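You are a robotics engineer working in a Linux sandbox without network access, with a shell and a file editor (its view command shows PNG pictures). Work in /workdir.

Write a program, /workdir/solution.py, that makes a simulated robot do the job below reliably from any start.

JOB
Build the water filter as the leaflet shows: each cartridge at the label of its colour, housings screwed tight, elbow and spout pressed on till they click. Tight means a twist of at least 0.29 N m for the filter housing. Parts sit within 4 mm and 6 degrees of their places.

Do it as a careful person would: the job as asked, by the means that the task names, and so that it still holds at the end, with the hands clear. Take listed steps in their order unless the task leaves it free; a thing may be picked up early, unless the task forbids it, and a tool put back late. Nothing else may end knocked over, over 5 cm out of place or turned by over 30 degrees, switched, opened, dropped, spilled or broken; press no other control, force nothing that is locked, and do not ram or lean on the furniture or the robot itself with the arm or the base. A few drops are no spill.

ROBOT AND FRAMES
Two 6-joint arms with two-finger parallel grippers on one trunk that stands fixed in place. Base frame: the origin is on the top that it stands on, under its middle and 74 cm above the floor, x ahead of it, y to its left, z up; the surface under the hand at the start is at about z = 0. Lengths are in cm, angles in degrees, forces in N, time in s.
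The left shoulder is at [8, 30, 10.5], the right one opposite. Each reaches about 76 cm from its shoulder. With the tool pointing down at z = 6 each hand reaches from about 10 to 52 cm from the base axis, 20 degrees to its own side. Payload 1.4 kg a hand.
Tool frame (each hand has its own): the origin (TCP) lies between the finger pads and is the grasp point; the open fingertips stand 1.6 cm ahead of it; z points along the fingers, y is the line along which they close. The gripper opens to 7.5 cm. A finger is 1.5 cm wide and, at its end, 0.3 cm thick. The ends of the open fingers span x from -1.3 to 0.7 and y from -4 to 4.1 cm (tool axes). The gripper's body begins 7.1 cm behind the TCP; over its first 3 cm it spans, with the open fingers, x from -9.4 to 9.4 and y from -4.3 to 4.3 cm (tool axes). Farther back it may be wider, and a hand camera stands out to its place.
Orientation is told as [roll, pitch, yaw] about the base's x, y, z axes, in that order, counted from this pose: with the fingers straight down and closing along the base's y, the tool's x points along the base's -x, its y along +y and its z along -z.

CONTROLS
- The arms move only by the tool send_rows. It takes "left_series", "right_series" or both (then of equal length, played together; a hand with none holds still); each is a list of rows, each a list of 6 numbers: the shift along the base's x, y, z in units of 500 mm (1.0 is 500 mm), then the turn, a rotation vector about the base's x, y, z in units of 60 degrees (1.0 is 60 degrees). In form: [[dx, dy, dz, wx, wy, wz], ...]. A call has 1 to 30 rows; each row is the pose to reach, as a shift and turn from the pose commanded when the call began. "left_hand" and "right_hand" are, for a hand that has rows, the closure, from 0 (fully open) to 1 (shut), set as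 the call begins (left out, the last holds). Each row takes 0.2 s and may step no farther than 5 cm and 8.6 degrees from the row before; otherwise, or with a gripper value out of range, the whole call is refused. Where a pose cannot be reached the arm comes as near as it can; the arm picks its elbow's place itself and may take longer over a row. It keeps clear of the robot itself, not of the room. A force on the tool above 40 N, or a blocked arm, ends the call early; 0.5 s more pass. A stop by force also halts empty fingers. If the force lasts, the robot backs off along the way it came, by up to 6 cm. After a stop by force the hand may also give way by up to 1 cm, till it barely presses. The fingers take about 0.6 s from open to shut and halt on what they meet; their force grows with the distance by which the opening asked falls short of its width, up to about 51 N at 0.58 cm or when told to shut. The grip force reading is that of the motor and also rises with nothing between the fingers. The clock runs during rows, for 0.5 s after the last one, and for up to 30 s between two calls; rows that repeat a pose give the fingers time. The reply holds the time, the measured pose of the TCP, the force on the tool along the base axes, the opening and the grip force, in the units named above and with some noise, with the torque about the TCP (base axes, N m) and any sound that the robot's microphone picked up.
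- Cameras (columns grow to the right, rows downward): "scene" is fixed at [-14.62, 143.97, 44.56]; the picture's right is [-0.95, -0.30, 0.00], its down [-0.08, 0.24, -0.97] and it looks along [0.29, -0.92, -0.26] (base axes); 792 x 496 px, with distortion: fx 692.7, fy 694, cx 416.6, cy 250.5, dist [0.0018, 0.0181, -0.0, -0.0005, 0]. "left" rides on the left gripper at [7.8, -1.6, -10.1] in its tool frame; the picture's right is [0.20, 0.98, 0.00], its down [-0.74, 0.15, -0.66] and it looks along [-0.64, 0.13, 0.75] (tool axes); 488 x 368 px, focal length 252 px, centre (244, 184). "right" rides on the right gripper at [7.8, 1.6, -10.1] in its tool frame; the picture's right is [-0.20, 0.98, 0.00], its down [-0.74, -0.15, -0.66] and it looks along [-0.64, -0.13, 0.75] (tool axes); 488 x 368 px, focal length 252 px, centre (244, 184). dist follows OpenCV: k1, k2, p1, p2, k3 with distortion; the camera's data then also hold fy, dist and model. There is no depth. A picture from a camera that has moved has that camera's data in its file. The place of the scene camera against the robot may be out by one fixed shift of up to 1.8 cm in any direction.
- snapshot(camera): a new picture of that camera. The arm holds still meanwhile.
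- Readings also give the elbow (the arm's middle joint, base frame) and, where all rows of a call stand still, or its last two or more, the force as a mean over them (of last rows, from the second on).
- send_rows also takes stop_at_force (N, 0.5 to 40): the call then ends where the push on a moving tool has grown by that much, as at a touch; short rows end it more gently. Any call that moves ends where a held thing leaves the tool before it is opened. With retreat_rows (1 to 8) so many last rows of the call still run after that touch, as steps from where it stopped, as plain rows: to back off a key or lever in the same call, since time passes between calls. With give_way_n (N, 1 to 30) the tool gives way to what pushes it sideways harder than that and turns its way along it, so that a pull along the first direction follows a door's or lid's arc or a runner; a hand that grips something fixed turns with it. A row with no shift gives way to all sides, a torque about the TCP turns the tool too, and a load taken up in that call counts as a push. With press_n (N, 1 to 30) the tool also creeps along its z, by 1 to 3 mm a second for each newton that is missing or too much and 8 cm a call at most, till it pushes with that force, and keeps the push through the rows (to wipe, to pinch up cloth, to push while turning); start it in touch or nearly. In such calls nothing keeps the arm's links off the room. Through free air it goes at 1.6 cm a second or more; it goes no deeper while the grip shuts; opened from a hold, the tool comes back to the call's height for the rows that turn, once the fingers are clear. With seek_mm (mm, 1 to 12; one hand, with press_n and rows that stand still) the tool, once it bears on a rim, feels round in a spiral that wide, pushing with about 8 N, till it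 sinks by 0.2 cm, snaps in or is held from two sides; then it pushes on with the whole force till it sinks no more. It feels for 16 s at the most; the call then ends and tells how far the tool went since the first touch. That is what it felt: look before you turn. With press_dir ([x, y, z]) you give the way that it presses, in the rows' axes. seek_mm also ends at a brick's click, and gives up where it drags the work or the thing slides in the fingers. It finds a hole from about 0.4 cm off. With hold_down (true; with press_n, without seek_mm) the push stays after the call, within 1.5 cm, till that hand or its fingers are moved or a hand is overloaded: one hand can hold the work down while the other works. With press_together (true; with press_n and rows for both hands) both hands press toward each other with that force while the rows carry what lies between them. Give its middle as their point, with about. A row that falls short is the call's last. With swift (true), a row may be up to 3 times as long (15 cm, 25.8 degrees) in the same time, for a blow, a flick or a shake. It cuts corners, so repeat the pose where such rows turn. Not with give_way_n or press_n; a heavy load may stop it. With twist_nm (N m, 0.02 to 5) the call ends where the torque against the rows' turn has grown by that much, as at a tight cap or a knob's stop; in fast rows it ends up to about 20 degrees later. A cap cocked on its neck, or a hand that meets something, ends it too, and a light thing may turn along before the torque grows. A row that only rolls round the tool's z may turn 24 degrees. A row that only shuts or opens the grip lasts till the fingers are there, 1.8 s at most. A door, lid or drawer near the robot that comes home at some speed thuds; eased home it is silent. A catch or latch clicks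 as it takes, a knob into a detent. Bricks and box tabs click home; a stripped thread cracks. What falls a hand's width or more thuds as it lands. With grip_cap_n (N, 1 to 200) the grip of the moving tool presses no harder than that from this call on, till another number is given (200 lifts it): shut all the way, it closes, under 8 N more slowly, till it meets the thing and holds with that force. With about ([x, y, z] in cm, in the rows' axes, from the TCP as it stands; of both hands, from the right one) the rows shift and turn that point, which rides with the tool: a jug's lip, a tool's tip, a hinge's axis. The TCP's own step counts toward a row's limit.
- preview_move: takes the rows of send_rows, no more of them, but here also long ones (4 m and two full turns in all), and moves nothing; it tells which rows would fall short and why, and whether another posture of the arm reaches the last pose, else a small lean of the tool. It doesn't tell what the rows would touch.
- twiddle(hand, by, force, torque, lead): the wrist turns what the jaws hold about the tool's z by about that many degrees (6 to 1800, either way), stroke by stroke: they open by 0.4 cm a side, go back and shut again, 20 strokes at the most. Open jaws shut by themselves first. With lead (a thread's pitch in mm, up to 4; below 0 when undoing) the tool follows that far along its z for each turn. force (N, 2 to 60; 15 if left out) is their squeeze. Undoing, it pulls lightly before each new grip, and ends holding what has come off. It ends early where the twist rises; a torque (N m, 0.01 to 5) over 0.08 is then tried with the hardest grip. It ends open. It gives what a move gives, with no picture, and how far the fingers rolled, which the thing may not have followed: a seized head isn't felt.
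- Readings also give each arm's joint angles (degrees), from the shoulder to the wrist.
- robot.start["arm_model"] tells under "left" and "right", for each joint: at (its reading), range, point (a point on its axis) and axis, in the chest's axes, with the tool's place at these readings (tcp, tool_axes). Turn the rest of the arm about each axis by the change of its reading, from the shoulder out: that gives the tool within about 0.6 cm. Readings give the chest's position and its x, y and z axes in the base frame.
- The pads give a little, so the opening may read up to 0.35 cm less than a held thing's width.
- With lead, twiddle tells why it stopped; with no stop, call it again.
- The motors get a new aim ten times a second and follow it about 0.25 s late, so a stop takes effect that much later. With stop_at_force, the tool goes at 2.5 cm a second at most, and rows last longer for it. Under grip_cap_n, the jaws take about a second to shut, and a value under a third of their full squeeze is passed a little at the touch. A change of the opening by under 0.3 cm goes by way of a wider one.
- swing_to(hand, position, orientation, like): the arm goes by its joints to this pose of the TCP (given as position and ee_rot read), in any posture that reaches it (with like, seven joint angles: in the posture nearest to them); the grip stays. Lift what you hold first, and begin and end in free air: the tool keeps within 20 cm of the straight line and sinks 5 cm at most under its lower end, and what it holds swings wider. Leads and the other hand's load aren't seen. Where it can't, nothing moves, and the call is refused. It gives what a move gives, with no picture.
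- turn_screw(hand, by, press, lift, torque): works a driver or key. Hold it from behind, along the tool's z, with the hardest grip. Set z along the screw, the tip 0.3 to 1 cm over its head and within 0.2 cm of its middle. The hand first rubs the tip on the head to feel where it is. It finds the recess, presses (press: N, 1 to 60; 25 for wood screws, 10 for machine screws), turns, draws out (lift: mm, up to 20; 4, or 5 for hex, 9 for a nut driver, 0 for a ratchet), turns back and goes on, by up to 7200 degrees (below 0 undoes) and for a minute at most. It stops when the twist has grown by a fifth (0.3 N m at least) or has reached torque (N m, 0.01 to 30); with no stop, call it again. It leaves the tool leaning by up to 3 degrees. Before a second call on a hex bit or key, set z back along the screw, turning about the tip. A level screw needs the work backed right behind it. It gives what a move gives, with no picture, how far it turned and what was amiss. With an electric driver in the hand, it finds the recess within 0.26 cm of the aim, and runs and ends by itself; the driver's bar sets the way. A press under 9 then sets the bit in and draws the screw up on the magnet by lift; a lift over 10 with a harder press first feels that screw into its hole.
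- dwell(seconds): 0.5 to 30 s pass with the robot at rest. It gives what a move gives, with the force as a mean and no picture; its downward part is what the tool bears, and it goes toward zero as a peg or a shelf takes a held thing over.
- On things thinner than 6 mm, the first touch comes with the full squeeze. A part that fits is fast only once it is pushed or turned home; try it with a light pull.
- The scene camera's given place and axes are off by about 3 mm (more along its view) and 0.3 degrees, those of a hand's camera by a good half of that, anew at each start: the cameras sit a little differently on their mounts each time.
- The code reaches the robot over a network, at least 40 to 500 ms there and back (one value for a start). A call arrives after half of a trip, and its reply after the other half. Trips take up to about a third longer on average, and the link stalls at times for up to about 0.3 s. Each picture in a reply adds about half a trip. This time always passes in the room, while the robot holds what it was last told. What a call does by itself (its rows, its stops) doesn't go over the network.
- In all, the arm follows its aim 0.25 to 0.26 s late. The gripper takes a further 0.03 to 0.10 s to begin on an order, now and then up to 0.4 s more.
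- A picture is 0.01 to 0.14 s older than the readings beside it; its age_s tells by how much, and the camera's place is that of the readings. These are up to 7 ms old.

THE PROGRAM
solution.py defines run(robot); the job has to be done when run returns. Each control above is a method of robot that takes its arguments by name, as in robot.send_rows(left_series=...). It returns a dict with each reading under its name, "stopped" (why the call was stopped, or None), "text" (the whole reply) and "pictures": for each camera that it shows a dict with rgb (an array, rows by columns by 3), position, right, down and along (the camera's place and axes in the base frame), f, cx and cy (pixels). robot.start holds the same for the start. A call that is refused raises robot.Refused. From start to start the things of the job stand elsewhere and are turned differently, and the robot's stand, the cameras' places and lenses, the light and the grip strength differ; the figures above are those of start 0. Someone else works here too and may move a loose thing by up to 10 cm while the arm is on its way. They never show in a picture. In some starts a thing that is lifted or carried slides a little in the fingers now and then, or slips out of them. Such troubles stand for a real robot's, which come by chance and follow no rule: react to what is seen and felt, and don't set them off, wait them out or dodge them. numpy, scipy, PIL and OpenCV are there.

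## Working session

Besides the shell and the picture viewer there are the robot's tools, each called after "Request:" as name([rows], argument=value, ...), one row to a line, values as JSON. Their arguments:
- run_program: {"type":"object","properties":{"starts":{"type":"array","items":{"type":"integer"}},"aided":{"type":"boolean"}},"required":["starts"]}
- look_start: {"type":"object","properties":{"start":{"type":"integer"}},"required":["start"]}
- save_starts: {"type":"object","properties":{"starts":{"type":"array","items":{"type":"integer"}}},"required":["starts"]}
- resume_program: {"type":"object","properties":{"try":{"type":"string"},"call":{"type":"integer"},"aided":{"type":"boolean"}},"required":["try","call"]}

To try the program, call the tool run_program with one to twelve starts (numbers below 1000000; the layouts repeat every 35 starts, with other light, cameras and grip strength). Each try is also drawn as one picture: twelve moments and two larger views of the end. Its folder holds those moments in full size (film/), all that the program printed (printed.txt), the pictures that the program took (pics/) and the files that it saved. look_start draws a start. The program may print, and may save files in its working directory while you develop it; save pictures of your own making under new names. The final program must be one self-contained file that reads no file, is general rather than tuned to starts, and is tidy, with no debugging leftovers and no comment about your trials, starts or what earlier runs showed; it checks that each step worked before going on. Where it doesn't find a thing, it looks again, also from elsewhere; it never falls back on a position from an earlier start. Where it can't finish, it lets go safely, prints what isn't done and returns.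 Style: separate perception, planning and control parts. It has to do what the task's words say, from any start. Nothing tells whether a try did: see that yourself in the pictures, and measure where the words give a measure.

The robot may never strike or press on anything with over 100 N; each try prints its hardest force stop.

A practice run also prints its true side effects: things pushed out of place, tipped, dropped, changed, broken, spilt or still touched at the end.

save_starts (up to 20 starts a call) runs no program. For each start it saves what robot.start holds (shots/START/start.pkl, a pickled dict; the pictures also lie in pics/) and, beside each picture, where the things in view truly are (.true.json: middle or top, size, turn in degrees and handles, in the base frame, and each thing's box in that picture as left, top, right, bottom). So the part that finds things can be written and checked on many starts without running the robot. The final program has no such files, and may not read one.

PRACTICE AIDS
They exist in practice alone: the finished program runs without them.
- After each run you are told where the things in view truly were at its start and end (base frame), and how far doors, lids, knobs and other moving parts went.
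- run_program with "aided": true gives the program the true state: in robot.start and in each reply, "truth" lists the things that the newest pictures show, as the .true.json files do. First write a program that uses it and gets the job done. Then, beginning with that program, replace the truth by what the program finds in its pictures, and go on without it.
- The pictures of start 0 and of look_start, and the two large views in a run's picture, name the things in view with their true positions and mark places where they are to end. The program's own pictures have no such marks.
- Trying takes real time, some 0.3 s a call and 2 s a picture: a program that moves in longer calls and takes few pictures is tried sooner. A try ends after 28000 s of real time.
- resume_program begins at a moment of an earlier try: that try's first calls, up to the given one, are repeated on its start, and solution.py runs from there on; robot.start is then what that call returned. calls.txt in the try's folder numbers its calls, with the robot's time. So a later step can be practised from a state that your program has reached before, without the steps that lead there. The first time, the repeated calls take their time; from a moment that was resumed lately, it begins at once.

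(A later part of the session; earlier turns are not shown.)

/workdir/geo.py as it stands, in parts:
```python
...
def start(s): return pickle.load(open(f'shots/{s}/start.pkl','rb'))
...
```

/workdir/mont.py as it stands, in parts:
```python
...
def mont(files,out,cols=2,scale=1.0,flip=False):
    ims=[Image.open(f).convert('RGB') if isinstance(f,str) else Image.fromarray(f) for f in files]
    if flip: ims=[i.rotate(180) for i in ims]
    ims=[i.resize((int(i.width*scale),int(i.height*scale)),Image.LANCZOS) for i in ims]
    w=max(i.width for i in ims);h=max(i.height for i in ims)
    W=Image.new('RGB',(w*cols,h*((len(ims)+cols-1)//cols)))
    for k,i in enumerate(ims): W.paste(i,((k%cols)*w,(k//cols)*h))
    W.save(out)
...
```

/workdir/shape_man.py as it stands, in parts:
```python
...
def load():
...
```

```bash
cd /workdir && cat base0.py && cat e3.py && cat dev.py && cat shape_man.py && cat shapefit.py && cat geo.py && cat mont.py
```

```text
import numpy as np, pickle, json
from scipy.spatial.transform import Rotation
DOWN=np.diag([-1.,1.,-1.])
def rot(axis,deg): return Rotation.from_rotvec(np.radians(deg)*np.asarray(axis,float)).as_matrix()
X,Y,Z=np.eye(3)
def rpy(r,p,y): return Rotation.from_euler('xyz',[r,p,y],degrees=True).as_matrix()@DOWN
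def to_rpy(R): return Rotation.from_matrix(R@DOWN.T).as_euler('xyz',degrees=True)
def rotvec(R): return np.degrees(Rotation.from_matrix(R).as_rotvec())
BASE={'left':np.array([6.,30.,10.5]),'right':np.array([6.,-30.,10.5])}
FLAT=np.array([[0,0,1.],[0,1,0],[-1,0,0]])
L1=26.4; L2=np.hypot(24.5,6.0); A2=np.degrees(np.arctan2(6.0,24.5))
def fk(side,q):
    R=rot(Z,q[0]); p=BASE[side]+R@[2,0,0]
    R=R@rot(Y,q[1]); p=p+R@[0,0,L1]
    R=R@rot(Y,q[2]-90); p=p+R@[24.5,0,6]
    R=R@rot(Y,q[3]); p=p+R@[7.4,0,0]
    R=R@rot(Z,q[4])@rot(X,q[5]); p=p+R@[16.63,0,-4.4]
    return p,R@FLAT
def ik(side,p,R):
    w=p-16.63*R[:,2]-4.4*R[:,0]-BASE[side]
    q0=np.degrees(np.arctan2(w[1],w[0]))
    phi,q4,q5=Rotation.from_matrix(rot(Z,-q0)@R@FLAT.T).as_euler('YZX',degrees=True)
    r=np.hypot(w[0],w[1])-2-7.4*np.cos(np.radians(phi)); h=w[2]+7.4*np.sin(np.radians(phi))
    d=np.hypot(r,h)
    if d>L1+L2-.05: return None
    a=np.degrees(np.arccos((L1**2+d*d-L2**2)/(2*L1*d))); b=np.degrees(np.arccos((L1**2+L2**2-d*d)/(2*L1*L2)))
    q1=np.degrees(np.arctan2(r,h))-a; q2=180-b+A2
    return np.array([q0,q1,q2,phi-q1-q2+90,q4,q5])
LO=np.array([-145,-88,2,-88,-88,-118]);HI=np.array([145,118,175,88,88,118])
def margin(q): return -99 if q is None else min((q-LO).min(),(HI-q).min())
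class Bot:
    def __init__(s,robot):
        s.r=robot; s.last=robot.start; s.cmd={a:s.pose(a) for a in BASE}; s.n=0; s.log=[]
    def pose(s,a): return np.array(s.last[a+'_position']),rpy(*s.last[a+'_ee_rot'])
    def rows(s,a,poses,hand=None,**kw):
        for i in range(0,len(poses),30):
            p0,R0=s.cmd[a]; ch=poses[i:i+30]
            rows=[[*map(float,(p-p0)/50),*map(float,rotvec(R@R0.T)/60)] for p,R in ch]
            k={a+'_series':rows,**kw}
            if hand is not None: k[a+'_hand']=hand
            s.last=s.r.send_rows(**k); s.cmd[a]=ch[-1]
            if s.last['stopped']: print('STOP',s.last['stopped']); s.cmd[a]=s.pose(a); break
        return s.last
    def line(s,a,p,R=None,v=2.5,hold=0,**kw):
        p0,R0=s.cmd[a]; R=R0 if R is None else R; p=np.array(p,float); w=rotvec(R@R0.T)
        n=int(max(1,np.ceil(np.linalg.norm(p-p0)/v),np.ceil(np.linalg.norm(w)/7)))
        return s.rows(a,[(p0+(p-p0)*t,rot(w,t)@R0) for t in np.arange(1,n+1)/n]+[(p,R)]*hold,**kw)
    def joint(s,a,p,R,**kw):
        q0=ik(a,*s.cmd[a]); q1=ik(a,np.array(p,float),R); assert margin(q1)>0,(p,q1)
        for n in range(1,200):
            P=[fk(a,q0+(q1-q0)*t) for t in np.arange(0,n+1)/n]
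            if all(np.linalg.norm(x[0]-y[0])<3.5 and np.linalg.norm(rotvec(x[1]@y[1].T))<7.5 for x,y in zip(P,P[1:])): break
        return s.rows(a,P[1:]+[P[-1]],**kw)
    def show(s,a,tag=''):
        p,R=s.pose(a); c,C=s.cmd[a]; L=s.last
        print(tag,'t',L['time'],'p',p,'err',(p-c).round(2),rotvec(R@C.T).round(1),'F',L[a+'_ft_force'],'T',L[a+'_ft_torque'],'w',L[a+'_width'],L[a+'_gripper_force'],'q',L[a+'_joint angles'],list(L['pictures']))
    def snap(s,c,tag=''):
        d=s.r.snapshot(camera=c); s.n+=1
        pickle.dump(d,open(f'snap{s.n:03d}_{c}_{tag}.pkl','wb'))
        return d
CAM={'left':(np.array([7.8,-1.6,-10.1]),np.array([-.64,.13,.75])),'right':(np.array([7.8,1.6,-10.1]),np.array([-.64,-.13,.75]))}
def aim(a,target,dist,yaw,tilt):
    R=rot(Z,yaw)@rot(Y,-tilt)@DOWN
    c,d=CAM[a]
    return np.array(target)-R@(c+d*dist),R
def run(robot):
    b=Bot(robot); rng=np.random.default_rng(int(abs(robot.start['left_position'][2]*1000)))
    data=[]; fr=[]
    def rec(a,tag,cam=None):
        d=robot.snapshot(camera=cam or a)
        data.append(dict(tag=tag,arm=a,cam=cam or a,read={k:v for k,v in b.last.items() if k!='pictures'},cmd=dict(b.cmd),pic=d['pictures'][cam or a],truth=d['truth']))
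        return d['truth']
    home={a:np.array([0,-15,85,85,0,0.]) for a in BASE}
    for a in BASE:
        q=ik(a,*b.cmd[a]); q[1]-=15; q[2]-=12
        b.joint(a,*fk(a,q)); b.joint(a,*fk(a,home[a]))
    a='left'
    def go(tag,qs):
        b.rows(a,[fk(a,q) for q in qs]); fr.append((tag,np.array(qs),{k:v for k,v in b.last.items() if k not in('pictures','truth','text')}))
    q0=np.array([-15,8,85,77,0,10.]); b.joint(a,*fk(a,q0))
    for k in list(np.arange(0,2.1,.25))+list(np.arange(1.75,-1.1,-.25))+list(np.arange(-.75,1.1,.25)): go('ramp',[q0+k*np.array([1,1,-1,1,1,1])])
    for i in range(3): go('still',[fr[-1][1][-1]]*5)
    for i in range(5):
        t=q0+rng.normal(0,1,6); go('step',[t]); go('dither',[t+s*np.array([.6,1,-1,1,1,1]) for s in (1.5,-1.3,1.1,-.9,.7,-.5,.3,0)])
    for i in range(5):
        t=q0+rng.normal(0,1,6); go('dither2',[t+s*np.array([.6,1,-1,1,1,1]) for s in np.repeat((1.1,-.95,.8,-.65,.5,-.35,0),2)])
    b.joint(a,*fk(a,home[a]),hand=1.0)
    b.joint(a,*fk(a,np.array([-25,-15,95,85,0,0.])))
    T=rec(a,'x')+robot.start['truth']; seen=set()
    y0=[t for t in T if 'seal' in t['name']][0]['centre'][1]-23.5
    for a in BASE:
        for t in T:
            c=np.array(t['centre']); side='left' if c[1]>-3 else 'right'
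            if side!=a or t['name'] in seen or 'manif' in t['name'] or c[0]<20: continue
            seen.add(t['name']); n=0
            for tries in range(3000):
                d=c-BASE[a]
                yaw=np.degrees(np.arctan2(d[1],d[0]))+rng.uniform(-110,110); tilt=rng.uniform(-35,25)
                R=rot(Z,yaw)@rot(Y,-tilt)@DOWN
                p=c-R@(CAM[a][0]+rng.uniform(19,29)*np.array([-.4,0,.92])); q=ik(a,p,R)
                if margin(q)<3 or p[2]<15.5 or p[0]>44 or np.hypot(*p[:2])<20 or abs(q[0])>60 or q[2]>130 or p[1]<y0-42: continue
                q0=ik(a,*b.cmd[a])
                if min(fk(a,q0+(q-q0)*s)[0][2] for s in np.linspace(0,1,9))<15: continue
                b.joint(a,p,R,hand=1.0); T+=rec(a,t['name']); n+=1
                if n==4: break
        b.joint(a,*fk(a,home[a]))
    pickle.dump(data,open('data.pkl','wb')); pickle.dump(fr,open('fr.pkl','wb'))
import sys; sys.path.insert(0,'/workdir/src')
import pickle, glob, json
from c_vision import *
from mont import mont
np.set_printoptions(precision=2,suppress=True,linewidth=170)
def tpose(t):
    return shift(t['centre'])@turn(Z,t['yaw'])
def draw(view,items,scale=2,crop=None,flip=True):
    im=cv2.resize(view.rgb.clip(0,255).astype(np.uint8),None,fx=scale,fy=scale,interpolation=cv2.INTER_CUBIC)
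    allp=[]
    for pts,col in items:
        if len(pts)==0: continue
        uv=view.project(pts) if pts.shape[-1]==3 else pts
        allp.append(uv)
        for u in uv: cv2.circle(im,(int(round((u[0]+.5)*scale-.5)),int(round((u[1]+.5)*scale-.5))),1,col,-1)
    if crop:
        c=(np.clip(allp[0].mean(0),crop,view.size-crop)*scale).astype(int) if allp else (view.size*scale//2).astype(int); r=int(crop*scale)
        im=im[c[1]-r:c[1]+r,c[0]-r:c[0]+r]
    return np.ascontiguousarray(im[::-1,::-1] if flip and view.side else im)
def fitpts(f,k=0):
    if not f.traces: return []
    v,t=f.traces[k]; g=np.abs(t.gaps(v,f.pose)); ok=(g<1)&(t.strengths>.3); P=carry(f.pose,t.points)
    return [(P[ok],(0,255,0)),(P[~ok],(255,0,255))]
from dev import *
P0=dict(h=3.2,cr=1.8,fil=.3,bx=7.5,by=1.0,br=2.3,bh=1.6,bc=.15,px=13.7,py=1.0,pr=1.3,ph=.2,lx=7.5,ly=-3.5,lw=3.1,lh=.85,sr=.6,sh=3.6,sc=.2,tr=.45,th=1.9,hx=16.5,hy=5.2)
def dense(c,n=12):
    return np.vstack([c]+[np.linspace(c[i],c[j],n) for i,j in ((0,1),(1,3),(3,2),(2,0))])
def model(p):
    g=type('o',(),p)
    body=np.vstack([rounded_rectangle(g.hx-i,g.hy-i,g.cr-i,z) for i,z in ((g.fil,0),(.3*g.fil,-.3*g.fil),(0,-g.fil),(0,-g.h))]+[grid(np.linspace(-14,14,15),(-g.hy+i,g.hy-i),[z]) for i,z in ((g.fil,0),(.3*g.fil,-.3*g.fil),(0,-g.fil),(0,-g.h))])
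    boss=[lathe([(g.br,0),(g.br,g.bh-g.bc),(g.br-g.bc,g.bh)],(k*g.bx,g.by)) for k in(-1,0,1)]
    spig=[lathe([(g.sr,g.bh),(g.sr,g.sh-g.sc),(g.sr-g.sc,g.sh)],(k*g.bx,g.by)) for k in(-1,0,1)]
    disc=[lathe([(g.pr,0),(g.pr,g.ph)],(k*g.px,g.py)) for k in(-1,1)]
    stem=[lathe([(g.tr,g.ph),(g.tr,g.th-.15),(g.tr-.12,g.th)],(k*g.px,g.py)) for k in(-1,1)]
    lab=[grid((k*g.lx-g.lw,k*g.lx+g.lw),(g.ly-g.lh,g.ly+g.lh),[0.02]) for k in(-1,0,1)]
    al=tuple(boss+spig+stem)
    return [Silhouette(body,LIGHTER,.5,al)]+[Silhouette(b,DARKER,1,tuple(x for x in al if x is not b)) for b in boss+disc]+[Silhouette(l,c,1,al) for l,c in zip(lab,(YELLOWER,DARKER,YELLOWER))]+[Silhouette(s,None,.5) for s in spig+stem]
def load():
    out=[]
    for f in sorted(glob.glob('runs/004_*/data.pkl')):
        D=pickle.load(open(f,'rb')); M=[t for t in D[0]['truth'] if 'manif' in t['name']][0]
        for d in D:
            if d['cam']!='scene': out.append((View(d['pic'],None,d['cam'],d['read'][d['cam']+'_width']),tpose(M)@shift([0,0,-.2]),f,d))
    for f in sorted(glob.glob('runs/003_*/snap*left*.pkl'))[7:]:
        d=pickle.load(open(f,'rb')); out.append((View(d['pictures']['left'],None,'left',7.5),shift([33.5,16,3.9])@turn(Z,-90),f,d))
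    return out
def coarse(v,C,T):
    c=v.pose@turn(grid(np.arange(-7,7.1,.8),np.arange(-7,7.1,.8),np.arange(-6,6.1,2)))@inverse(v.pose)@T
    if len(trace(v,C,T).points)<80: return None
    s=rank_poses(v,C,T,c,blur=3)
    return max((fit_body([v],C,T,[3,3,3,6,6,6],start=c[i],reaches=(10,8,6,4,3,2)) for i in np.argsort(-s)[:2]),key=lambda f:f.count)
if __name__=='__main__':
    L=load(); C=model(P0); F=[]
    for v,T,f,d in L:
        r=coarse(v,C,T); F.append(r)
    print(np.array([r.support if r else 0 for r in F]))
    pickle.dump([r and r.pose for r in F],open('manposes.pkl','wb'))
    k=[i for i,r in enumerate(F) if r]
    mont([draw(L[i][0],fitpts(F[i]),1.6) for i in (k[1],k[6],k[-2],k[-3])],'v/a.png')
from dev import *
def shape_step(model,p,keys,items,reach,spread,prior=1.0):
    """items: (view,pose,hidden). joint GN step on shape params, poses marginalised"""
    Cs=[model(p)]+[model({**p,k:p[k]+.01}) for k in keys]
    probes=nudge(np.vstack([np.zeros(6),.01*np.eye(6)]))
    H=np.eye(len(keys))/prior**2; g=np.zeros(len(keys)); res=[[] for _ in Cs[0]]
    for v,T,hid in items:
        Js=[];Jp=[];r=[];w=[]
        for i,c in enumerate(Cs[0]):
            t=trace(v,[c],T,hid)
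            if not len(t.points): continue
            find_edges(v,t,T,reach)
            G=t.gaps(v,T@probes)
            if isinstance(c,Silhouette):
                j=norm(t.points[:,None]-c.cloud).argmin(1); d=[C[i].cloud[j]-c.cloud[j] for C in Cs[1:]]
                if len(c.cloud)==4:
                    d=[x*(np.abs(t.points-c.cloud[j])<1e-6) for x in d]
            else:
                a=c.sample(v,T)[0]; j=norm(t.points[:,None]-a).argmin(1); d=[]
                for C in Cs[1:]:
                    b=C[i].sample(v,T)[0]; d.append(b[j]-a[j] if len(a)==len(b) else 0*a[j])
            u=v.project(carry(T,t.points))
            Js.append(np.array([np.sum((v.project(carry(T,t.points+x))-u)*t.normals,1) for x in d]).T/.01)
            Jp.append((G[1:]-G[0]).T/.01); r.append(G[0]); w.append(t.weights*t.strengths/(1+(G[0]/(.3*reach))**2)); res[i]+=list(G[0][t.strengths>.5])
        if not r: continue
        Js,Jp,r,w=map(np.concatenate,(Js,Jp,r,w))
        A=np.linalg.inv(Jp.T*w@Jp+np.diag(np.array(spread,float)**-2)); B=Js.T*w@Jp
        H+=Js.T*w@Js-B@A@B.T; g+=Js.T*w@r-B@A@(Jp.T*w@r)
    d=-np.linalg.solve(H,g)
    return {**p,**{k:p[k]+x for k,x in zip(keys,d)}},res
def showp(p): print({k:round(float(v),3) for k,v in p.items()})
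def showres(res): print(' '.join(f'{np.median(r):.2f}/{1.48*np.median(np.abs(r-np.median(r))):.2f}' if len(r) else '-' for r in res))
import numpy as np, cv2, pickle, json
def project(pic,P):
    d=np.asarray(P,float)-pic['position']; z=d@pic['along']; x=d@pic['right']/z; y=d@pic['down']/z
    if pic.get('dist') is not None:
        k1,k2,p1,p2,k3=pic['dist']; r=x*x+y*y; g=1+r*(k1+r*(k2+r*k3))
        x,y=x*g+2*p1*x*y+p2*(r+2*x*x),y*g+p1*(r+2*y*y)+2*p2*x*y
    return np.stack([pic['f']*x+pic['cx'],pic.get('fy',pic['f'])*y+pic['cy']],-1),z
def ortho(pic,xr,yr,z,res):
    xs=np.arange(xr[1],xr[0],-1/res); ys=np.arange(yr[1],yr[0],-1/res)
    P=np.stack([*np.meshgrid(xs,ys,indexing='ij'),np.full((len(xs),len(ys)),z)],-1)
    uv,d=project(pic,P); uv[d<0]=-9
    return cv2.remap(pic['rgb'],uv.astype(np.float32),None,cv2.INTER_CUBIC)
def truth(s): return json.load(open(f'shots/{s}/pics/000_scene.true.json'))['things']
def start(s): return pickle.load(open(f'shots/{s}/start.pkl','rb'))
def anchor(s):
    T=truth(s); return [t for t in T if 'washer' in t['name']][0]['centre'][0],[t for t in T if 'seal' in t['name']][0]['centre'][1]-23.5
import sys
from PIL import Image
def mont(files,out,cols=2,scale=1.0,flip=False):
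    ims=[Image.open(f).convert('RGB') if isinstance(f,str) else Image.fromarray(f) for f in files]
    if flip: ims=[i.rotate(180) for i in ims]
    ims=[i.resize((int(i.width*scale),int(i.height*scale)),Image.LANCZOS) for i in ims]
    w=max(i.width for i in ims);h=max(i.height for i in ims)
    W=Image.new('RGB',(w*cols,h*((len(ims)+cols-1)//cols)))
    for k,i in enumerate(ims): W.paste(i,((k%cols)*w,(k//cols)*h))
    W.save(out)
if __name__=='__main__':
    mont(sys.argv[5:],sys.argv[1],int(sys.argv[2]),float(sys.argv[3]),int(sys.argv[4]))
```

View /workdir/start0/pics/000_scene.png

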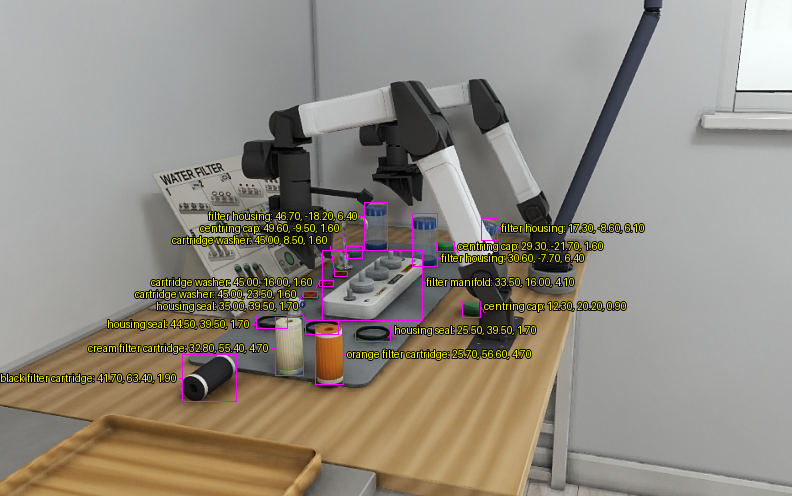

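View /workdir/v/a.png

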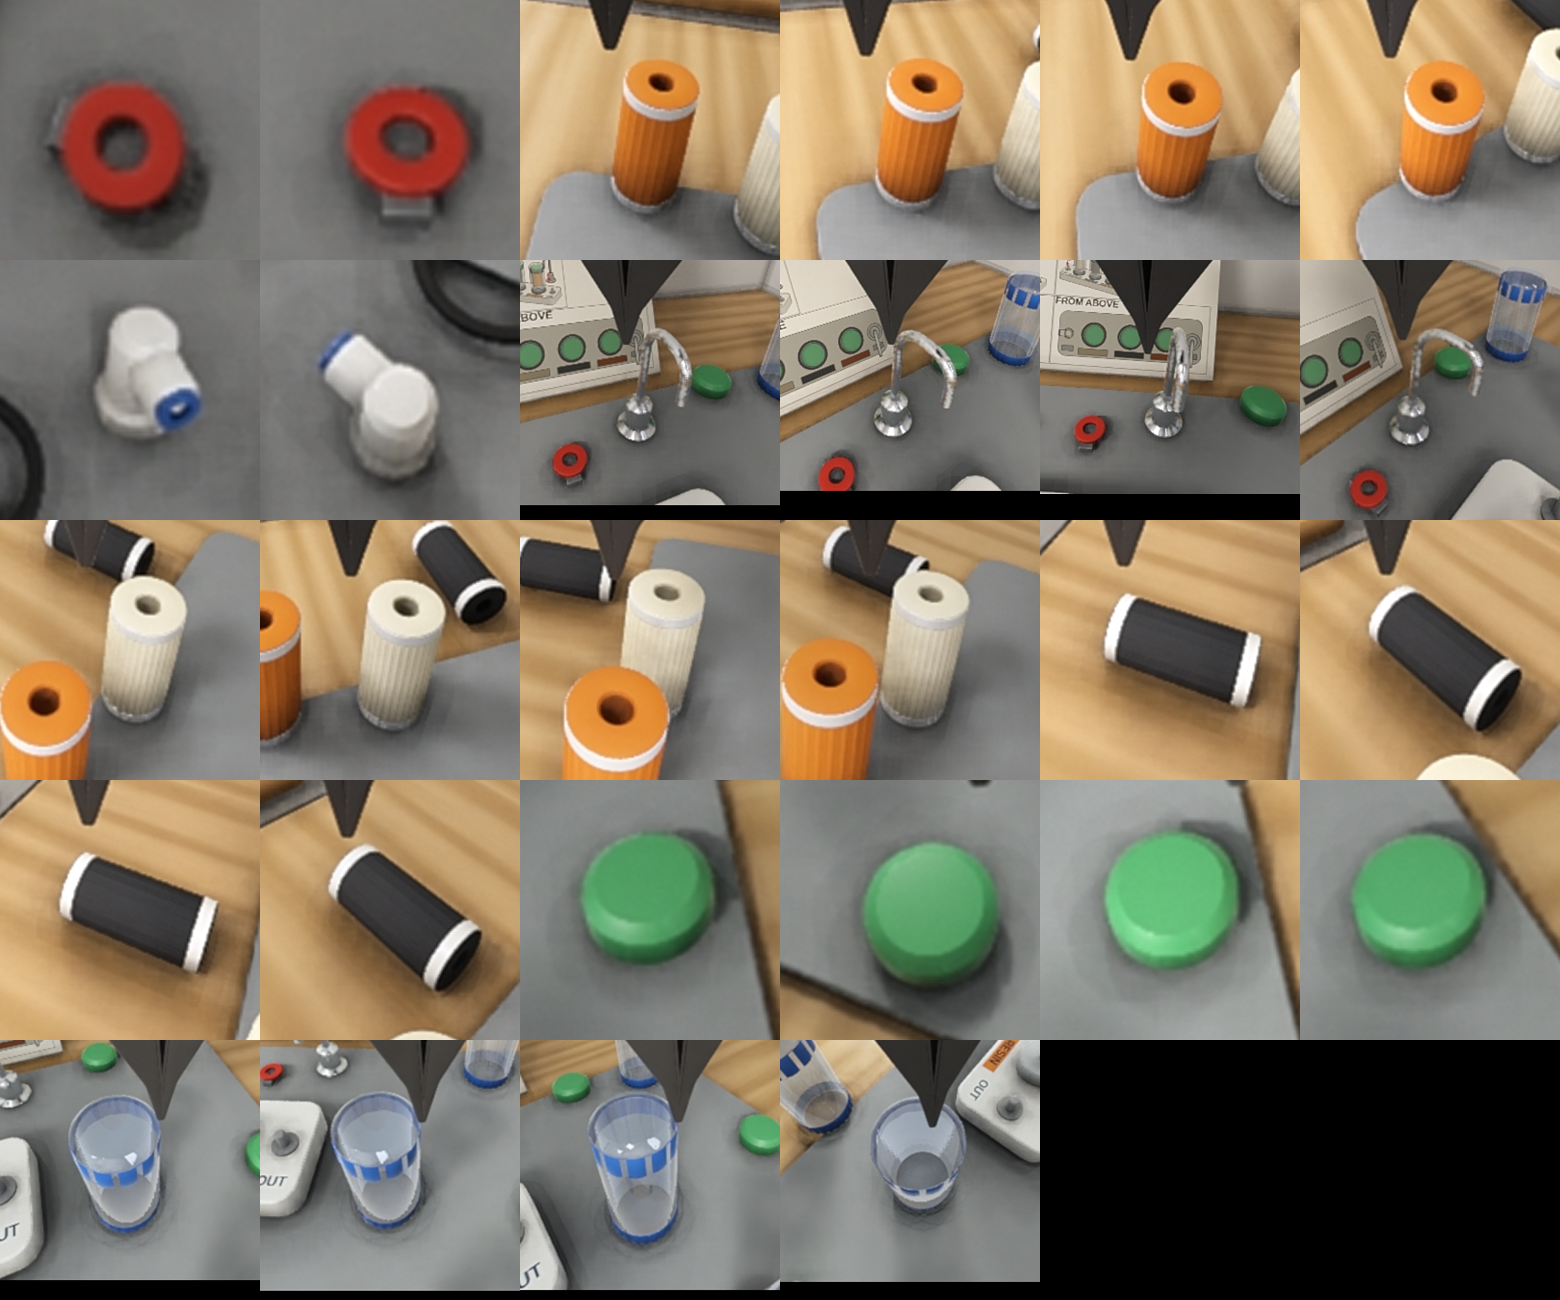

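```bash
cd /workdir && cat dump2.py && python dump2.py | head -150; cat t3.py
```

```text
import json,sys,glob
for s in range(40):
    d=json.load(open(f'shots/{s}/pics/000_scene.true.json'))
    c=json.load(open(f'shots/{s}/pics/000_scene.json'))
    o=[]
    for t in sorted(d['things'],key=lambda t:t['name']):
        n=t['name']
        ab={'filter manifold':'M','housing seal':'S','cartridge washer':'W','cream filter cartridge':'Cc','black filter cartridge':'Cb','orange filter cartridge':'Co','centring cap':'cap','filter housing':'H','inlet elbow':'E'}.get(n,n)
        if ab in 'SW' and t['tilt']==0: 
            if any(x.startswith(ab+'(') for x in o): continue
        o.append(f"{ab}({t['centre'][0]:.0f},{t['centre'][1]:.0f}"+(f" y{t['yaw']:.0f}" if ab in('M','E') or t['tilt']>20 or len(ab)>3 else '')+(f" T{t['tilt']}" if t['tilt'] else '')+')')
    print(s,[round(x) for x in c['position']],round(c['f']),' '.join(o))
0 [-15, 144, 45] 693 Cb(42,63 y0 T90) W(45,24) cap(12,20) cap(29,-22) cap(50,-10) Cc(33,55) H(17,-9 T9) H(31,-8) H(47,-18) M(34,16 y-90) S(26,40) Co(26,57)
1 [6, -9, 107] 468 Cb(41,40) W(45,14) cap(15,-10) cap(16,-1) cap(59,-20) Cc(29,39) H(35,-22) H(37,-31 T2) H(44,-17) M(34,6 y-90) S(26,30) Co(22,37)
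2 [5, 68, 96] 420 Cb(45,56) W(45,24) cap(26,-8) cap(23,-21) cap(43,-23) Cc(23,62 y0 T90) H(12,-11) H(34,-11) H(44,-14) M(24,15 y117) S(26,40) Co(28,52)
3 [-24, 94, 105] 693 Cb(44,50) W(45,18) cap(11,-2) cap(44,-27) cap(37,-12) Cc(32,44) H(23,-24) H(37,-23) H(59,-16) M(28,11 y-89) S(26,34) E(50,24 y-95) Co(14,41)
4 [-20, 99, 106] 693 Cb(33,60) W(40,24) cap(28,-3) cap(40,-21) cap(16,-5) Cc(26,53) H(18,-20) H(29,-17) H(55,-14 y91 T90) M(24,19 y-90) S(20,40) Co(11,40)
5 [-36, 119, 55] 693 Cb(51,48 y91 T90) W(40,24) cap(19,-6) cap(36,-24) cap(43,-12) Cc(28,53) H(11,-8) H(25,-20) H(30,-8) M(22,16 y104) S(20,40) Co(21,56)
6 [8, 1, 111] 553 W(45,18) cap(12,14) cap(24,-2) cap(26,-17) Cc(32,48) H(7,-12) H(35,-25) H(46,-12) M(35,10 y-88) S(26,34) E(48,26 y-176) Co(24,50)
7 [-14, 7, 148] 693 Cb(50,44 y172 T90) W(45,4) cap(24,-15) cap(14,-15) cap(24,-1) Cc(38,27) H(21,-43) H(36,-30) H(45,-31) M(34,-4 y-90) S(26,20) Co(22,30)
8 [-9, 109, 44] 693 Cb(56,41) W(45,24) cap(23,12) cap(7,-10) cap(50,-21) Cc(41,48) H(21,-7) H(34,-20) H(50,-13) M(34,16 y-90) S(26,40) Co(28,64)
9 [-13, 37, 141] 693 Cb(39,40) W(45,14) cap(21,6) cap(39,-24) cap(49,-20) Cc(31,40) H(24,-26) H(38,-32) H(48,-31) M(34,6 y-90) S(35,30) E(50,18 y12) Co(35,51)
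10 [-31, 112, 92] 693 Cb(49,53 y174 T90) W(45,14) cap(40,5) cap(42,-33) cap(10,-12) Cc(34,53 y-174 T90) H(27,-28) H(35,-20) H(45,-20) M(16,12 y-178 T1) S(26,30) Co(29,41)
11 [4, 67, 90] 596 Cb(54,40) W(45,-4) cap(27,-26) cap(16,-16) cap(53,-30 T11) Cc(45,43 y-172 T90) H(25,-43) H(38,-33) H(49,-42) M(34,-4 y-90) S(26,20) E(46,12 y105) Co(26,34)
12 [-3, 35, 97] 693 Cb(51,20) W(45,-6) cap(24,-30) cap(18,-12 T10) cap(10,-46) Cc(41,26) H(26,-54) H(30,-44) H(48,-49) M(34,-14 y-90) S(26,10) Co(33,25)
13 [-8, 7, 106] 638 Cb(44,40) W(40,14) cap(20,-20) cap(39,-19) cap(34,-33) Cc(37,45) H(25,-33) H(30,-24) H(33,-7) M(16,7 y-96 T4) S(20,30) E(42,23 y92)
14 [-28, -40, 86] 693 Cb(50,52 y-6 T90) W(45,14) cap(40,-31) cap(14,-7) cap(25,-1) Cc(25,41) H(24,-21) H(34,-19) H(46,-17) M(34,6 y-90) S(26,30) Co(13,23)
15 [-16, -30, 97] 693 Cb(46,62 y161 T90) W(40,24) cap(15,1) cap(46,-17 T18) cap(19,11) Cc(24,53) H(12,-12 T8) H(29,-22) H(30,-13) M(28,16 y-90) S(20,40) Co(28,65)
16 [-34, 65, 111] 693 Cb(42,37) W(40,14) cap(12,4) cap(18,15) cap(41,-25) Cc(26,38) H(11,-18) H(30,-17) H(32,-33) M(28,6 y-90) S(20,30) Co(13,36 T16)
17 [-15, 38, 88] 693 Cb(36,25) W(45,-6) cap(37,-53) cap(13,-18) cap(45,-40) Cc(26,22) H(14,-48) H(34,-44) H(45,-48) M(34,-14 y-90) S(26,10) Co(12,-2)
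18 [10, -4, 109] 497 Cb(42,22) W(45,-6) cap(22,-31) cap(14,-13) cap(14,-42) Cc(32,25) H(29,-53) H(38,-45) H(55,-42) M(34,-14 y-90) S(26,10) Co(14,23 y85 T90)
19 [-54, 114, 46] 693 Cb(47,43) W(45,18) cap(10,-3) cap(22,3) cap(42,-27) Cc(37,42) H(20,-20) H(32,-25) H(47,-19) M(34,11 y-90) S(26,34) Co(31,49)
20 [-9, -28, 94] 573 Cb(48,50) W(45,24) cap(20,7) cap(11,-2) cap(41,-24) Cc(29,64) H(25,-19) H(44,-11) H(62,-10) M(31,18 y89) S(26,40) Co(21,55)
21 [-35, 69, 77] 692 Cb(52,39 y95 T90) W(40,18) cap(16,7) cap(43,-28) cap(19,-2) Cc(37,59 y0 T90) H(13,-21 T12) H(23,-22) H(42,-18) M(28,11 y-90) S(20,34) Co(28,57 y-2 T90)
22 [-63, 173, 141] 693 Cb(40,48) W(45,24) cap(27,-6) cap(12,-0) cap(48,-6) Cc(37,55) H(27,-21) H(37,-14) H(47,-19) M(25,16 y85) S(26,40) Co(16,39)
23 [-10, -26, 89] 638 Cb(48,52) W(45,24) cap(30,-19) cap(23,14) cap(57,-10) Cc(36,54) H(22,-22) H(34,-6) H(43,-15) M(34,16 y-90) S(26,40) Co(28,49)
24 [-73, 166, 142] 693 Cb(57,52 y-81 T90) W(45,24) cap(43,-13) cap(38,17) cap(26,-9) Cc(32,64) H(4,-10) H(29,-16) H(38,-24) M(25,15 y-104) S(26,40) Co(24,46)
25 [-32, 25, 146] 693 Cb(47,63 y-2 T90) W(45,24) cap(9,9) cap(49,-23) cap(48,-6) Cc(40,55) H(30,-22) H(32,-11) H(41,-22) M(34,16 y-90) S(26,40) Co(15,50 y85 T90)
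26 [3, 37, 98] 642 Cb(46,14) W(45,-16) cap(17,-45) cap(14,-52) cap(39,-47) Cc(35,12) H(26,-54) H(32,-62) H(44,-62) M(34,-24 y-90) S(26,-0) Co(12,7)
27 [-18, 32, 141] 693 Cb(55,50) W(45,24) cap(14,15) cap(23,-23) cap(57,-10) Cc(24,64 y-171 T90) H(23,-13) H(36,-24) H(43,-7) M(34,16 y-90) S(26,40) Co(28,48)
28 [12, 25, 108] 486 Cb(44,55) W(45,24) cap(21,-3) cap(19,11 T12) cap(62,-9) Cc(32,52) H(25,-12) H(44,-13) H(49,-22) M(34,16 y-90) S(26,40) Co(12,40)
29 [-32, 131, 136] 693 Cb(42,53) W(45,24) cap(19,21 T12) cap(48,-22) cap(6,11) Cc(34,46) H(25,-5) H(35,-10) H(40,-21) M(34,16 y-90) S(26,40) Co(28,56)
30 [-21, -32, 86] 615 Cb(57,43) W(45,24) cap(14,5) cap(49,-19) cap(13,-6) Cc(37,52) H(14,-15 y-99 T90) H(39,-19) H(44,-9) M(30,17 y-93) S(26,40) E(50,26 y175)
31 [-15, -7, 137] 693 Cb(47,46) W(45,18) cap(23,21) cap(24,-14) cap(18,-1 T10) Cc(38,45) H(20,-22) H(30,-29) H(47,-22) M(34,11 y-90) S(26,34) Co(22,43)
32 [-17, -27, 94] 693 Cb(41,47) W(40,24) cap(35,-23) cap(39,-4) cap(19,14) Cc(29,63 y179 T90) H(12,-6 T8) H(29,-8) H(37,-14) M(28,16 y-90) S(20,40) Co(10,49 y-84 T90)
33 [-16, -39, 88] 583 Cb(56,33) W(45,14) cap(27,-32) cap(12,-11) cap(40,-15) Cc(43,39) H(23,-13) H(36,-29) H(46,-29) M(34,6 y-90) S(26,30) Co(36,46)
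34 [-17, -22, 100] 693 Cb(35,63 y-2 T90) W(45,24) cap(33,-8) cap(10,13) cap(60,-14) Cc(40,52) H(15,-12) H(33,-18) H(42,-18) M(34,16 y-90) S(26,40) E(49,31 y49)
35 [-17, -27, 96] 693 W(45,24) cap(12,20) cap(29,-22) cap(50,-10) H(17,-9 T9) H(31,-8) H(47,-18) M(34,16 y-90) S(26,40) E(43,33 y-17) Co(26,57) swan-neck spout(45,2 y-90)
36 [9, 7, 109] 492 Cb(41,40) W(45,14) cap(15,-10) cap(16,-1) cap(59,-20) Cc(29,39) H(35,-22) H(37,-31 T1) H(44,-17) M(34,6 y-90) S(26,30) E(49,22 y158)
37 [-19, 75, 79] 504 Cb(45,56) W(45,24) cap(26,-8) cap(23,-21) cap(43,-23) Cc(23,62 y0 T90) H(12,-11) H(34,-11) H(44,-14) M(24,15 y117) S(26,40) Co(28,52)
38 [-32, 124, 43] 693 Cb(44,50) W(45,18) cap(11,-2) cap(44,-27) cap(37,-12) Cc(32,44) H(23,-24) H(37,-23) H(59,-16) M(28,11 y-89) S(26,34) Co(14,41)
39 [-8, 72, 85] 554 Cb(33,60) W(40,24) cap(28,-3) cap(40,-21) cap(16,-5) Cc(26,53) H(18,-20) H(29,-17) H(55,-14 y91 T90) M(24,19 y-90) S(20,40) E(36,31 y25) Co(11,40)
from shape_man import *
import base0 as b0
L=load(); p,F=pickle.load(open('manposes.pkl','rb'))
def frames(side,q):
    T=shift(b0.BASE[side]); P=[];A=[]
    for ax,a,off in zip((Z,Y,Y,Y,Z,X),q-[0,0,90,0,0,0],([2,0,0],[0,0,26.4],[24.5,0,6],[7.4,0,0],[0,0,0],[16.63,0,-4.4])):
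        P.append(T[:3,3]);A.append(T[:3,:3]@ax); T=T@turn(ax,a)@shift(off)
    return np.array(P),np.array(A)
def cols(side,q,tool,trk):
    P,A=frames(side,q); t=tool[:3,3]; k=np.pi/180
    r=lambda a,p: np.r_[np.cross(a,t-p)*k,a]
    J=np.array([r(a,p) for a,p in zip(A,P)])
    com=[(P[1]+P[2])/2,(P[2]+P[3])/2,(P[3]+P[4])/2,P[4]+6*tool[:3,2]]; m=[1.3,.9,.5,.9]; first=[1,2,3,5]
    tau=np.array([sum(np.cross(c-P[j],[0,0,-mm*.098])@A[j] for c,mm,f in zip(com,m,first) if f>=j) for j in range(6)])
    b=b0.BASE[side]*[1,1,0]
    return dict(bt=[np.r_[a,0,0,0] for a in np.eye(3)],br=[r(a,b) for a in np.eye(3)[:2]],j=J*2,tt=[np.r_[a,0,0,0]*.3 for a in tool[:3,:3].T],tr=[np.r_[0,0,0,a]*2 for a in tool[:3,:3].T],g=(J*tau[:,None])[1:4]*.3,gs=(J*np.tanh(tau/.02)[:,None])[1:]*.3,bl=J*np.tanh(trk/.15)[:,None]*.3,sc=J*(q-[0,0,90,70,0,0])[:,None]*.01,wr=[np.r_[0,0,0,a]*3 for a in np.eye(3)],
      ll=[np.r_[unit(P[i+1]-P[i]),0,0,0]*.3 for i in (0,1,2,3)])
G={}
for (v,T,f,d),r in zip(L,F):
    if not r or r[1]<.75 or 'read' not in d or 'start10' in f: continue
    T=T@shift([0,0,-.1])
    tool=v.pose@inverse(camera_mount(v.side)); true=T@inverse(r[0])@tool
    q=b0.ik(v.side,tool[:3,3],tool[:3,:3]); qc=b0.ik(v.side,*d['cmd'][v.side])
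    err=lambda t: np.r_[t[:3,3]-tool[:3,3],turn_of(t@inverse(tool))]
    e=err(true); M=np.array([err(T@inverse(r[0]@nudge(s))@tool)-e for s in np.eye(6)*.01]).T/.01
    cov=M@np.linalg.inv(r[2])@M.T+np.diag([.02]*3+[.05]*3)**2
    G.setdefault((f,v.side),[]).append((cols(v.side,q,tool,q-qc),e,np.linalg.cholesky(np.linalg.inv(cov)).T,q,tool))
for k,g in G.items():
    if k[1]!='left': continue
    print(k,len(g))
    if 'start2/' in k[0]:
        for c,e,W,q,tool in g: print(q.round(),e,tool[:3,:3].T@e[3:])
    for S in (['j','tt'],['j','tt','tr'],['bt','br','j','tt'],['bt','br','j','tt','tr'],['bt','br','j','tt','g'],['bt','br','j','tt','gs'],['bt','br','j','tt','bl'],['bt','br','j','tt','sc'],['bt','br','j','tt','ll'],['bt','wr','tt']):
        A=[np.vstack([c[s] for s in S]).T for c,*_ in g]; n=A[0].shape[1]; R=[]
        for o in range(len(g)):
            AA=np.vstack([x[2]@a for i,(a,x) in enumerate(zip(A,g)) if i!=o]+[np.eye(n)]); bb=np.concatenate([x[2]@x[1] for i,x in enumerate(g) if i!=o]+[np.zeros(n)])
            th=np.linalg.lstsq(AA,bb,rcond=None)[0]; R.append(g[o][1]-A[o]@th)
        print('  ',S,1.48*np.median(np.abs(R),0),th if len(S)==4 or S[-1] in('g','bl','gs') else '')
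```

```bash
cd /workdir && cat > t7.py <<'E'
from dev import *
import geo
for s in (0,7,22,26):
    S=geo.start(s); print(S['chest position'],S['chest axes'],S['arm_model']['left'][0] if isinstance(S['arm_model']['left'],list) else {k:(v if k!='joints' else v[:2]) for k,v in S['arm_model']['left'].items()})
for f in sorted(glob.glob('runs/005_*/data.pkl')):
    D=pickle.load(open(f,'rb')); print(f,[(d['tag'][:8]) for d in D][1::4])
print(pickle.load(open('manposes.pkl','rb'))[0])
ims=[]
for f in sorted(glob.glob('runs/005_*/data.pkl')):
    for d in pickle.load(open(f,'rb')):
        if 'spout' in d['tag']: ims.append(d['pic']['rgb'][::-1,::-1][90:330,130:370].copy())
mont(ims[:8],'v/a.png',4,2)
E
python t7.py
```

```text
[0.0, 0.02, 10.48] [[1.0, 0.0, 0.0], [0.0, 1.0, 0.0], [0.0, 0.0, 1.0]] {'at': [0.47, 25.33, 0.0, 75.8, 79.99, 89.66, 0.5], 'range': [[-148.0, 173.0], [-88.0, 118.0], [0.0, 0.0], [2.0, 175.0], [-88.0, 88.0], [2.0, 178.0], [-118.0, 118.0]], 'point': [[6.0, 30.0, -4.09], [8.0, 29.98, 0.0], [8.0, 29.98, 0.0], [19.3, 29.89, 23.87], [44.49, 29.68, 25.02], [48.3, 29.65, 17.55], [44.28, 29.67, 14.09]], 'axis': [[0.0, 0.0, -1.0], [0.0082, 1.0, 0.0], [0.0, 0.0, 0.0], [0.0082, 1.0, 0.0], [0.0082, 1.0, 0.0], [0.9998, -0.0082, -0.0196], [0.0196, 0.0058, 0.9998]], 'slides': [False, False, False, False, False, False, False], 'tcp': [39.62, 29.59, 1.08], 'tool_axes': [[-0.9998, -0.0006, 0.0196], [-0.0008, 1.0, -0.0057], [-0.0196, -0.0058, -0.9998]]}
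[0.01, -0.01, 10.51] [[1.0, 0.0, 0.0], [0.0, 1.0, 0.0], [0.0, 0.0, 1.0]] {'at': [0.48, 25.31, 0.0, 75.56, 79.98, 89.63, 0.48], 'range': [[-148.0, 173.0], [-88.0, 118.0], [0.0, 0.0], [2.0, 175.0], [-88.0, 88.0], [2.0, 178.0], [-118.0, 118.0]], 'point': [[6.0, 30.0, -4.09], [8.0, 29.98, 0.0], [8.0, 29.98, 0.0], [19.29, 29.89, 23.87], [44.48, 29.67, 25.14], [48.32, 29.64, 17.68], [44.32, 29.65, 14.21]], 'axis': [[0.0, 0.0, -1.0], [0.0084, 1.0, 0.0], [0.0, 0.0, 0.0], [0.0084, 1.0, 0.0], [0.0084, 1.0, 0.0], [0.9999, -0.0084, -0.0148], [0.0148, 0.0063, 0.9999]], 'slides': [False, False, False, False, False, False, False], 'tcp': [39.72, 29.57, 1.18], 'tool_axes': [[-0.9999, 0.0001, 0.0148], [0.0, 1.0, -0.0063], [-0.0148, -0.0063, -0.9999]]}
[-0.01, 0.01, 10.51] [[1.0, 0.0, 0.0], [0.0, 1.0, 0.0], [0.0, 0.0, 1.0]] {'at': [0.4, 25.26, 0.0, 75.67, 79.87, 89.64, 0.53], 'range': [[-148.0, 173.0], [-88.0, 118.0], [0.0, 0.0], [2.0, 175.0], [-88.0, 88.0], [2.0, 178.0], [-118.0, 118.0]], 'point': [[6.0, 30.0, -4.09], [8.0, 29.98, 0.0], [8.0, 29.98, 0.0], [19.27, 29.9, 23.88], [44.46, 29.73, 25.12], [48.31, 29.7, 17.67], [44.31, 29.71, 14.19]], 'axis': [[0.0, 0.0, -1.0], [0.007, 1.0, 0.0], [0.0, 0.0, 0.0], [0.007, 1.0, 0.0], [0.007, 1.0, 0.0], [0.9999, -0.007, -0.014], [0.0141, 0.0062, 0.9999]], 'slides': [False, False, False, False, False, False, False], 'tcp': [39.72, 29.62, 1.16], 'tool_axes': [[-0.9999, -0.0022, 0.0141], [-0.0023, 1.0, -0.0061], [-0.0141, -0.0062, -0.9999]]}
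[-0.01, -0.0, 10.5] [[1.0, 0.0, 0.0], [0.0, 1.0, 0.0], [0.0, 0.0, 1.0]] {'at': [0.47, 25.53, 0.0, 73.42, 82.01, 89.79, 0.59], 'range': [[-148.0, 173.0], [-88.0, 118.0], [0.0, 0.0], [2.0, 175.0], [-88.0, 88.0], [2.0, 178.0], [-118.0, 118.0]], 'point': [[6.0, 30.0, -4.09], [8.0, 29.98, 0.0], [8.0, 29.98, 0.0], [19.38, 29.89, 23.83], [44.51, 29.68, 25.94], [48.34, 29.66, 18.48], [44.33, 29.68, 15.01]], 'axis': [[0.0, 0.0, -1.0], [0.0081, 1.0, 0.0], [0.0, 0.0, 0.0], [0.0081, 1.0, 0.0], [0.0081, 1.0, 0.0], [0.9998, -0.0081, -0.0168], [0.0168, 0.0035, 0.9999]], 'slides': [False, False, False, False, False, False, False], 'tcp': [39.71, 29.62, 1.99], 'tool_axes': [[-0.9999, -0.0022, 0.0168], [-0.0023, 1.0, -0.0035], [-0.0168, -0.0035, -0.9999]]}
runs/005_start23/data.pkl ['housing ', 'cartridg', 'cream fi', 'black fi', 'centring', 'orange f', 'filter h']
runs/005_start34/data.pkl ['housing ', 'cartridg', 'black fi', 'inlet el', 'swan-nec', 'cream fi', 'orange f', 'grey dry', 'centring', 'filter h']
runs/005_start35/data.pkl ['housing ', 'cartridg', 'orange f', 'inlet el', 'swan-nec', 'cream fi', 'black fi', 'centring', 'filter h']
{'h': np.float64(2.799200206860163), 'cr': np.float64(1.8013238472411557), 'fil': np.float64(0.2661872649281629), 'bx': np.float64(8.400105432204352), 'by': np.float64(0.00550582941617053), 'br': np.float64(2.382637737889615), 'bh': np.float64(1.723353181960939), 'bc': np.float64(0.15388590379758202), 'px': np.float64(14.291691415271707), 'py': np.float64(-0.00020946872089680079), 'pr': np.float64(1.1980955859748754), 'ph': np.float64(0.2229019499610562), 'lx': np.float64(8.396315586048598), 'ly': np.float64(-3.996543474867337), 'lw': np.float64(3.364806056398012), 'lh': np.float64(0.6771003432605344), 'sr': np.float64(0.5328745217073526), 'sh': np.float64(3.6203265372525166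), 'sc': np.float64(0.210357448393415), 'tr': np.float64(0.45519818028984), 'th': np.float64(1.8853979903388676), 'hx': 16.5, 'hy': 5.2}
```

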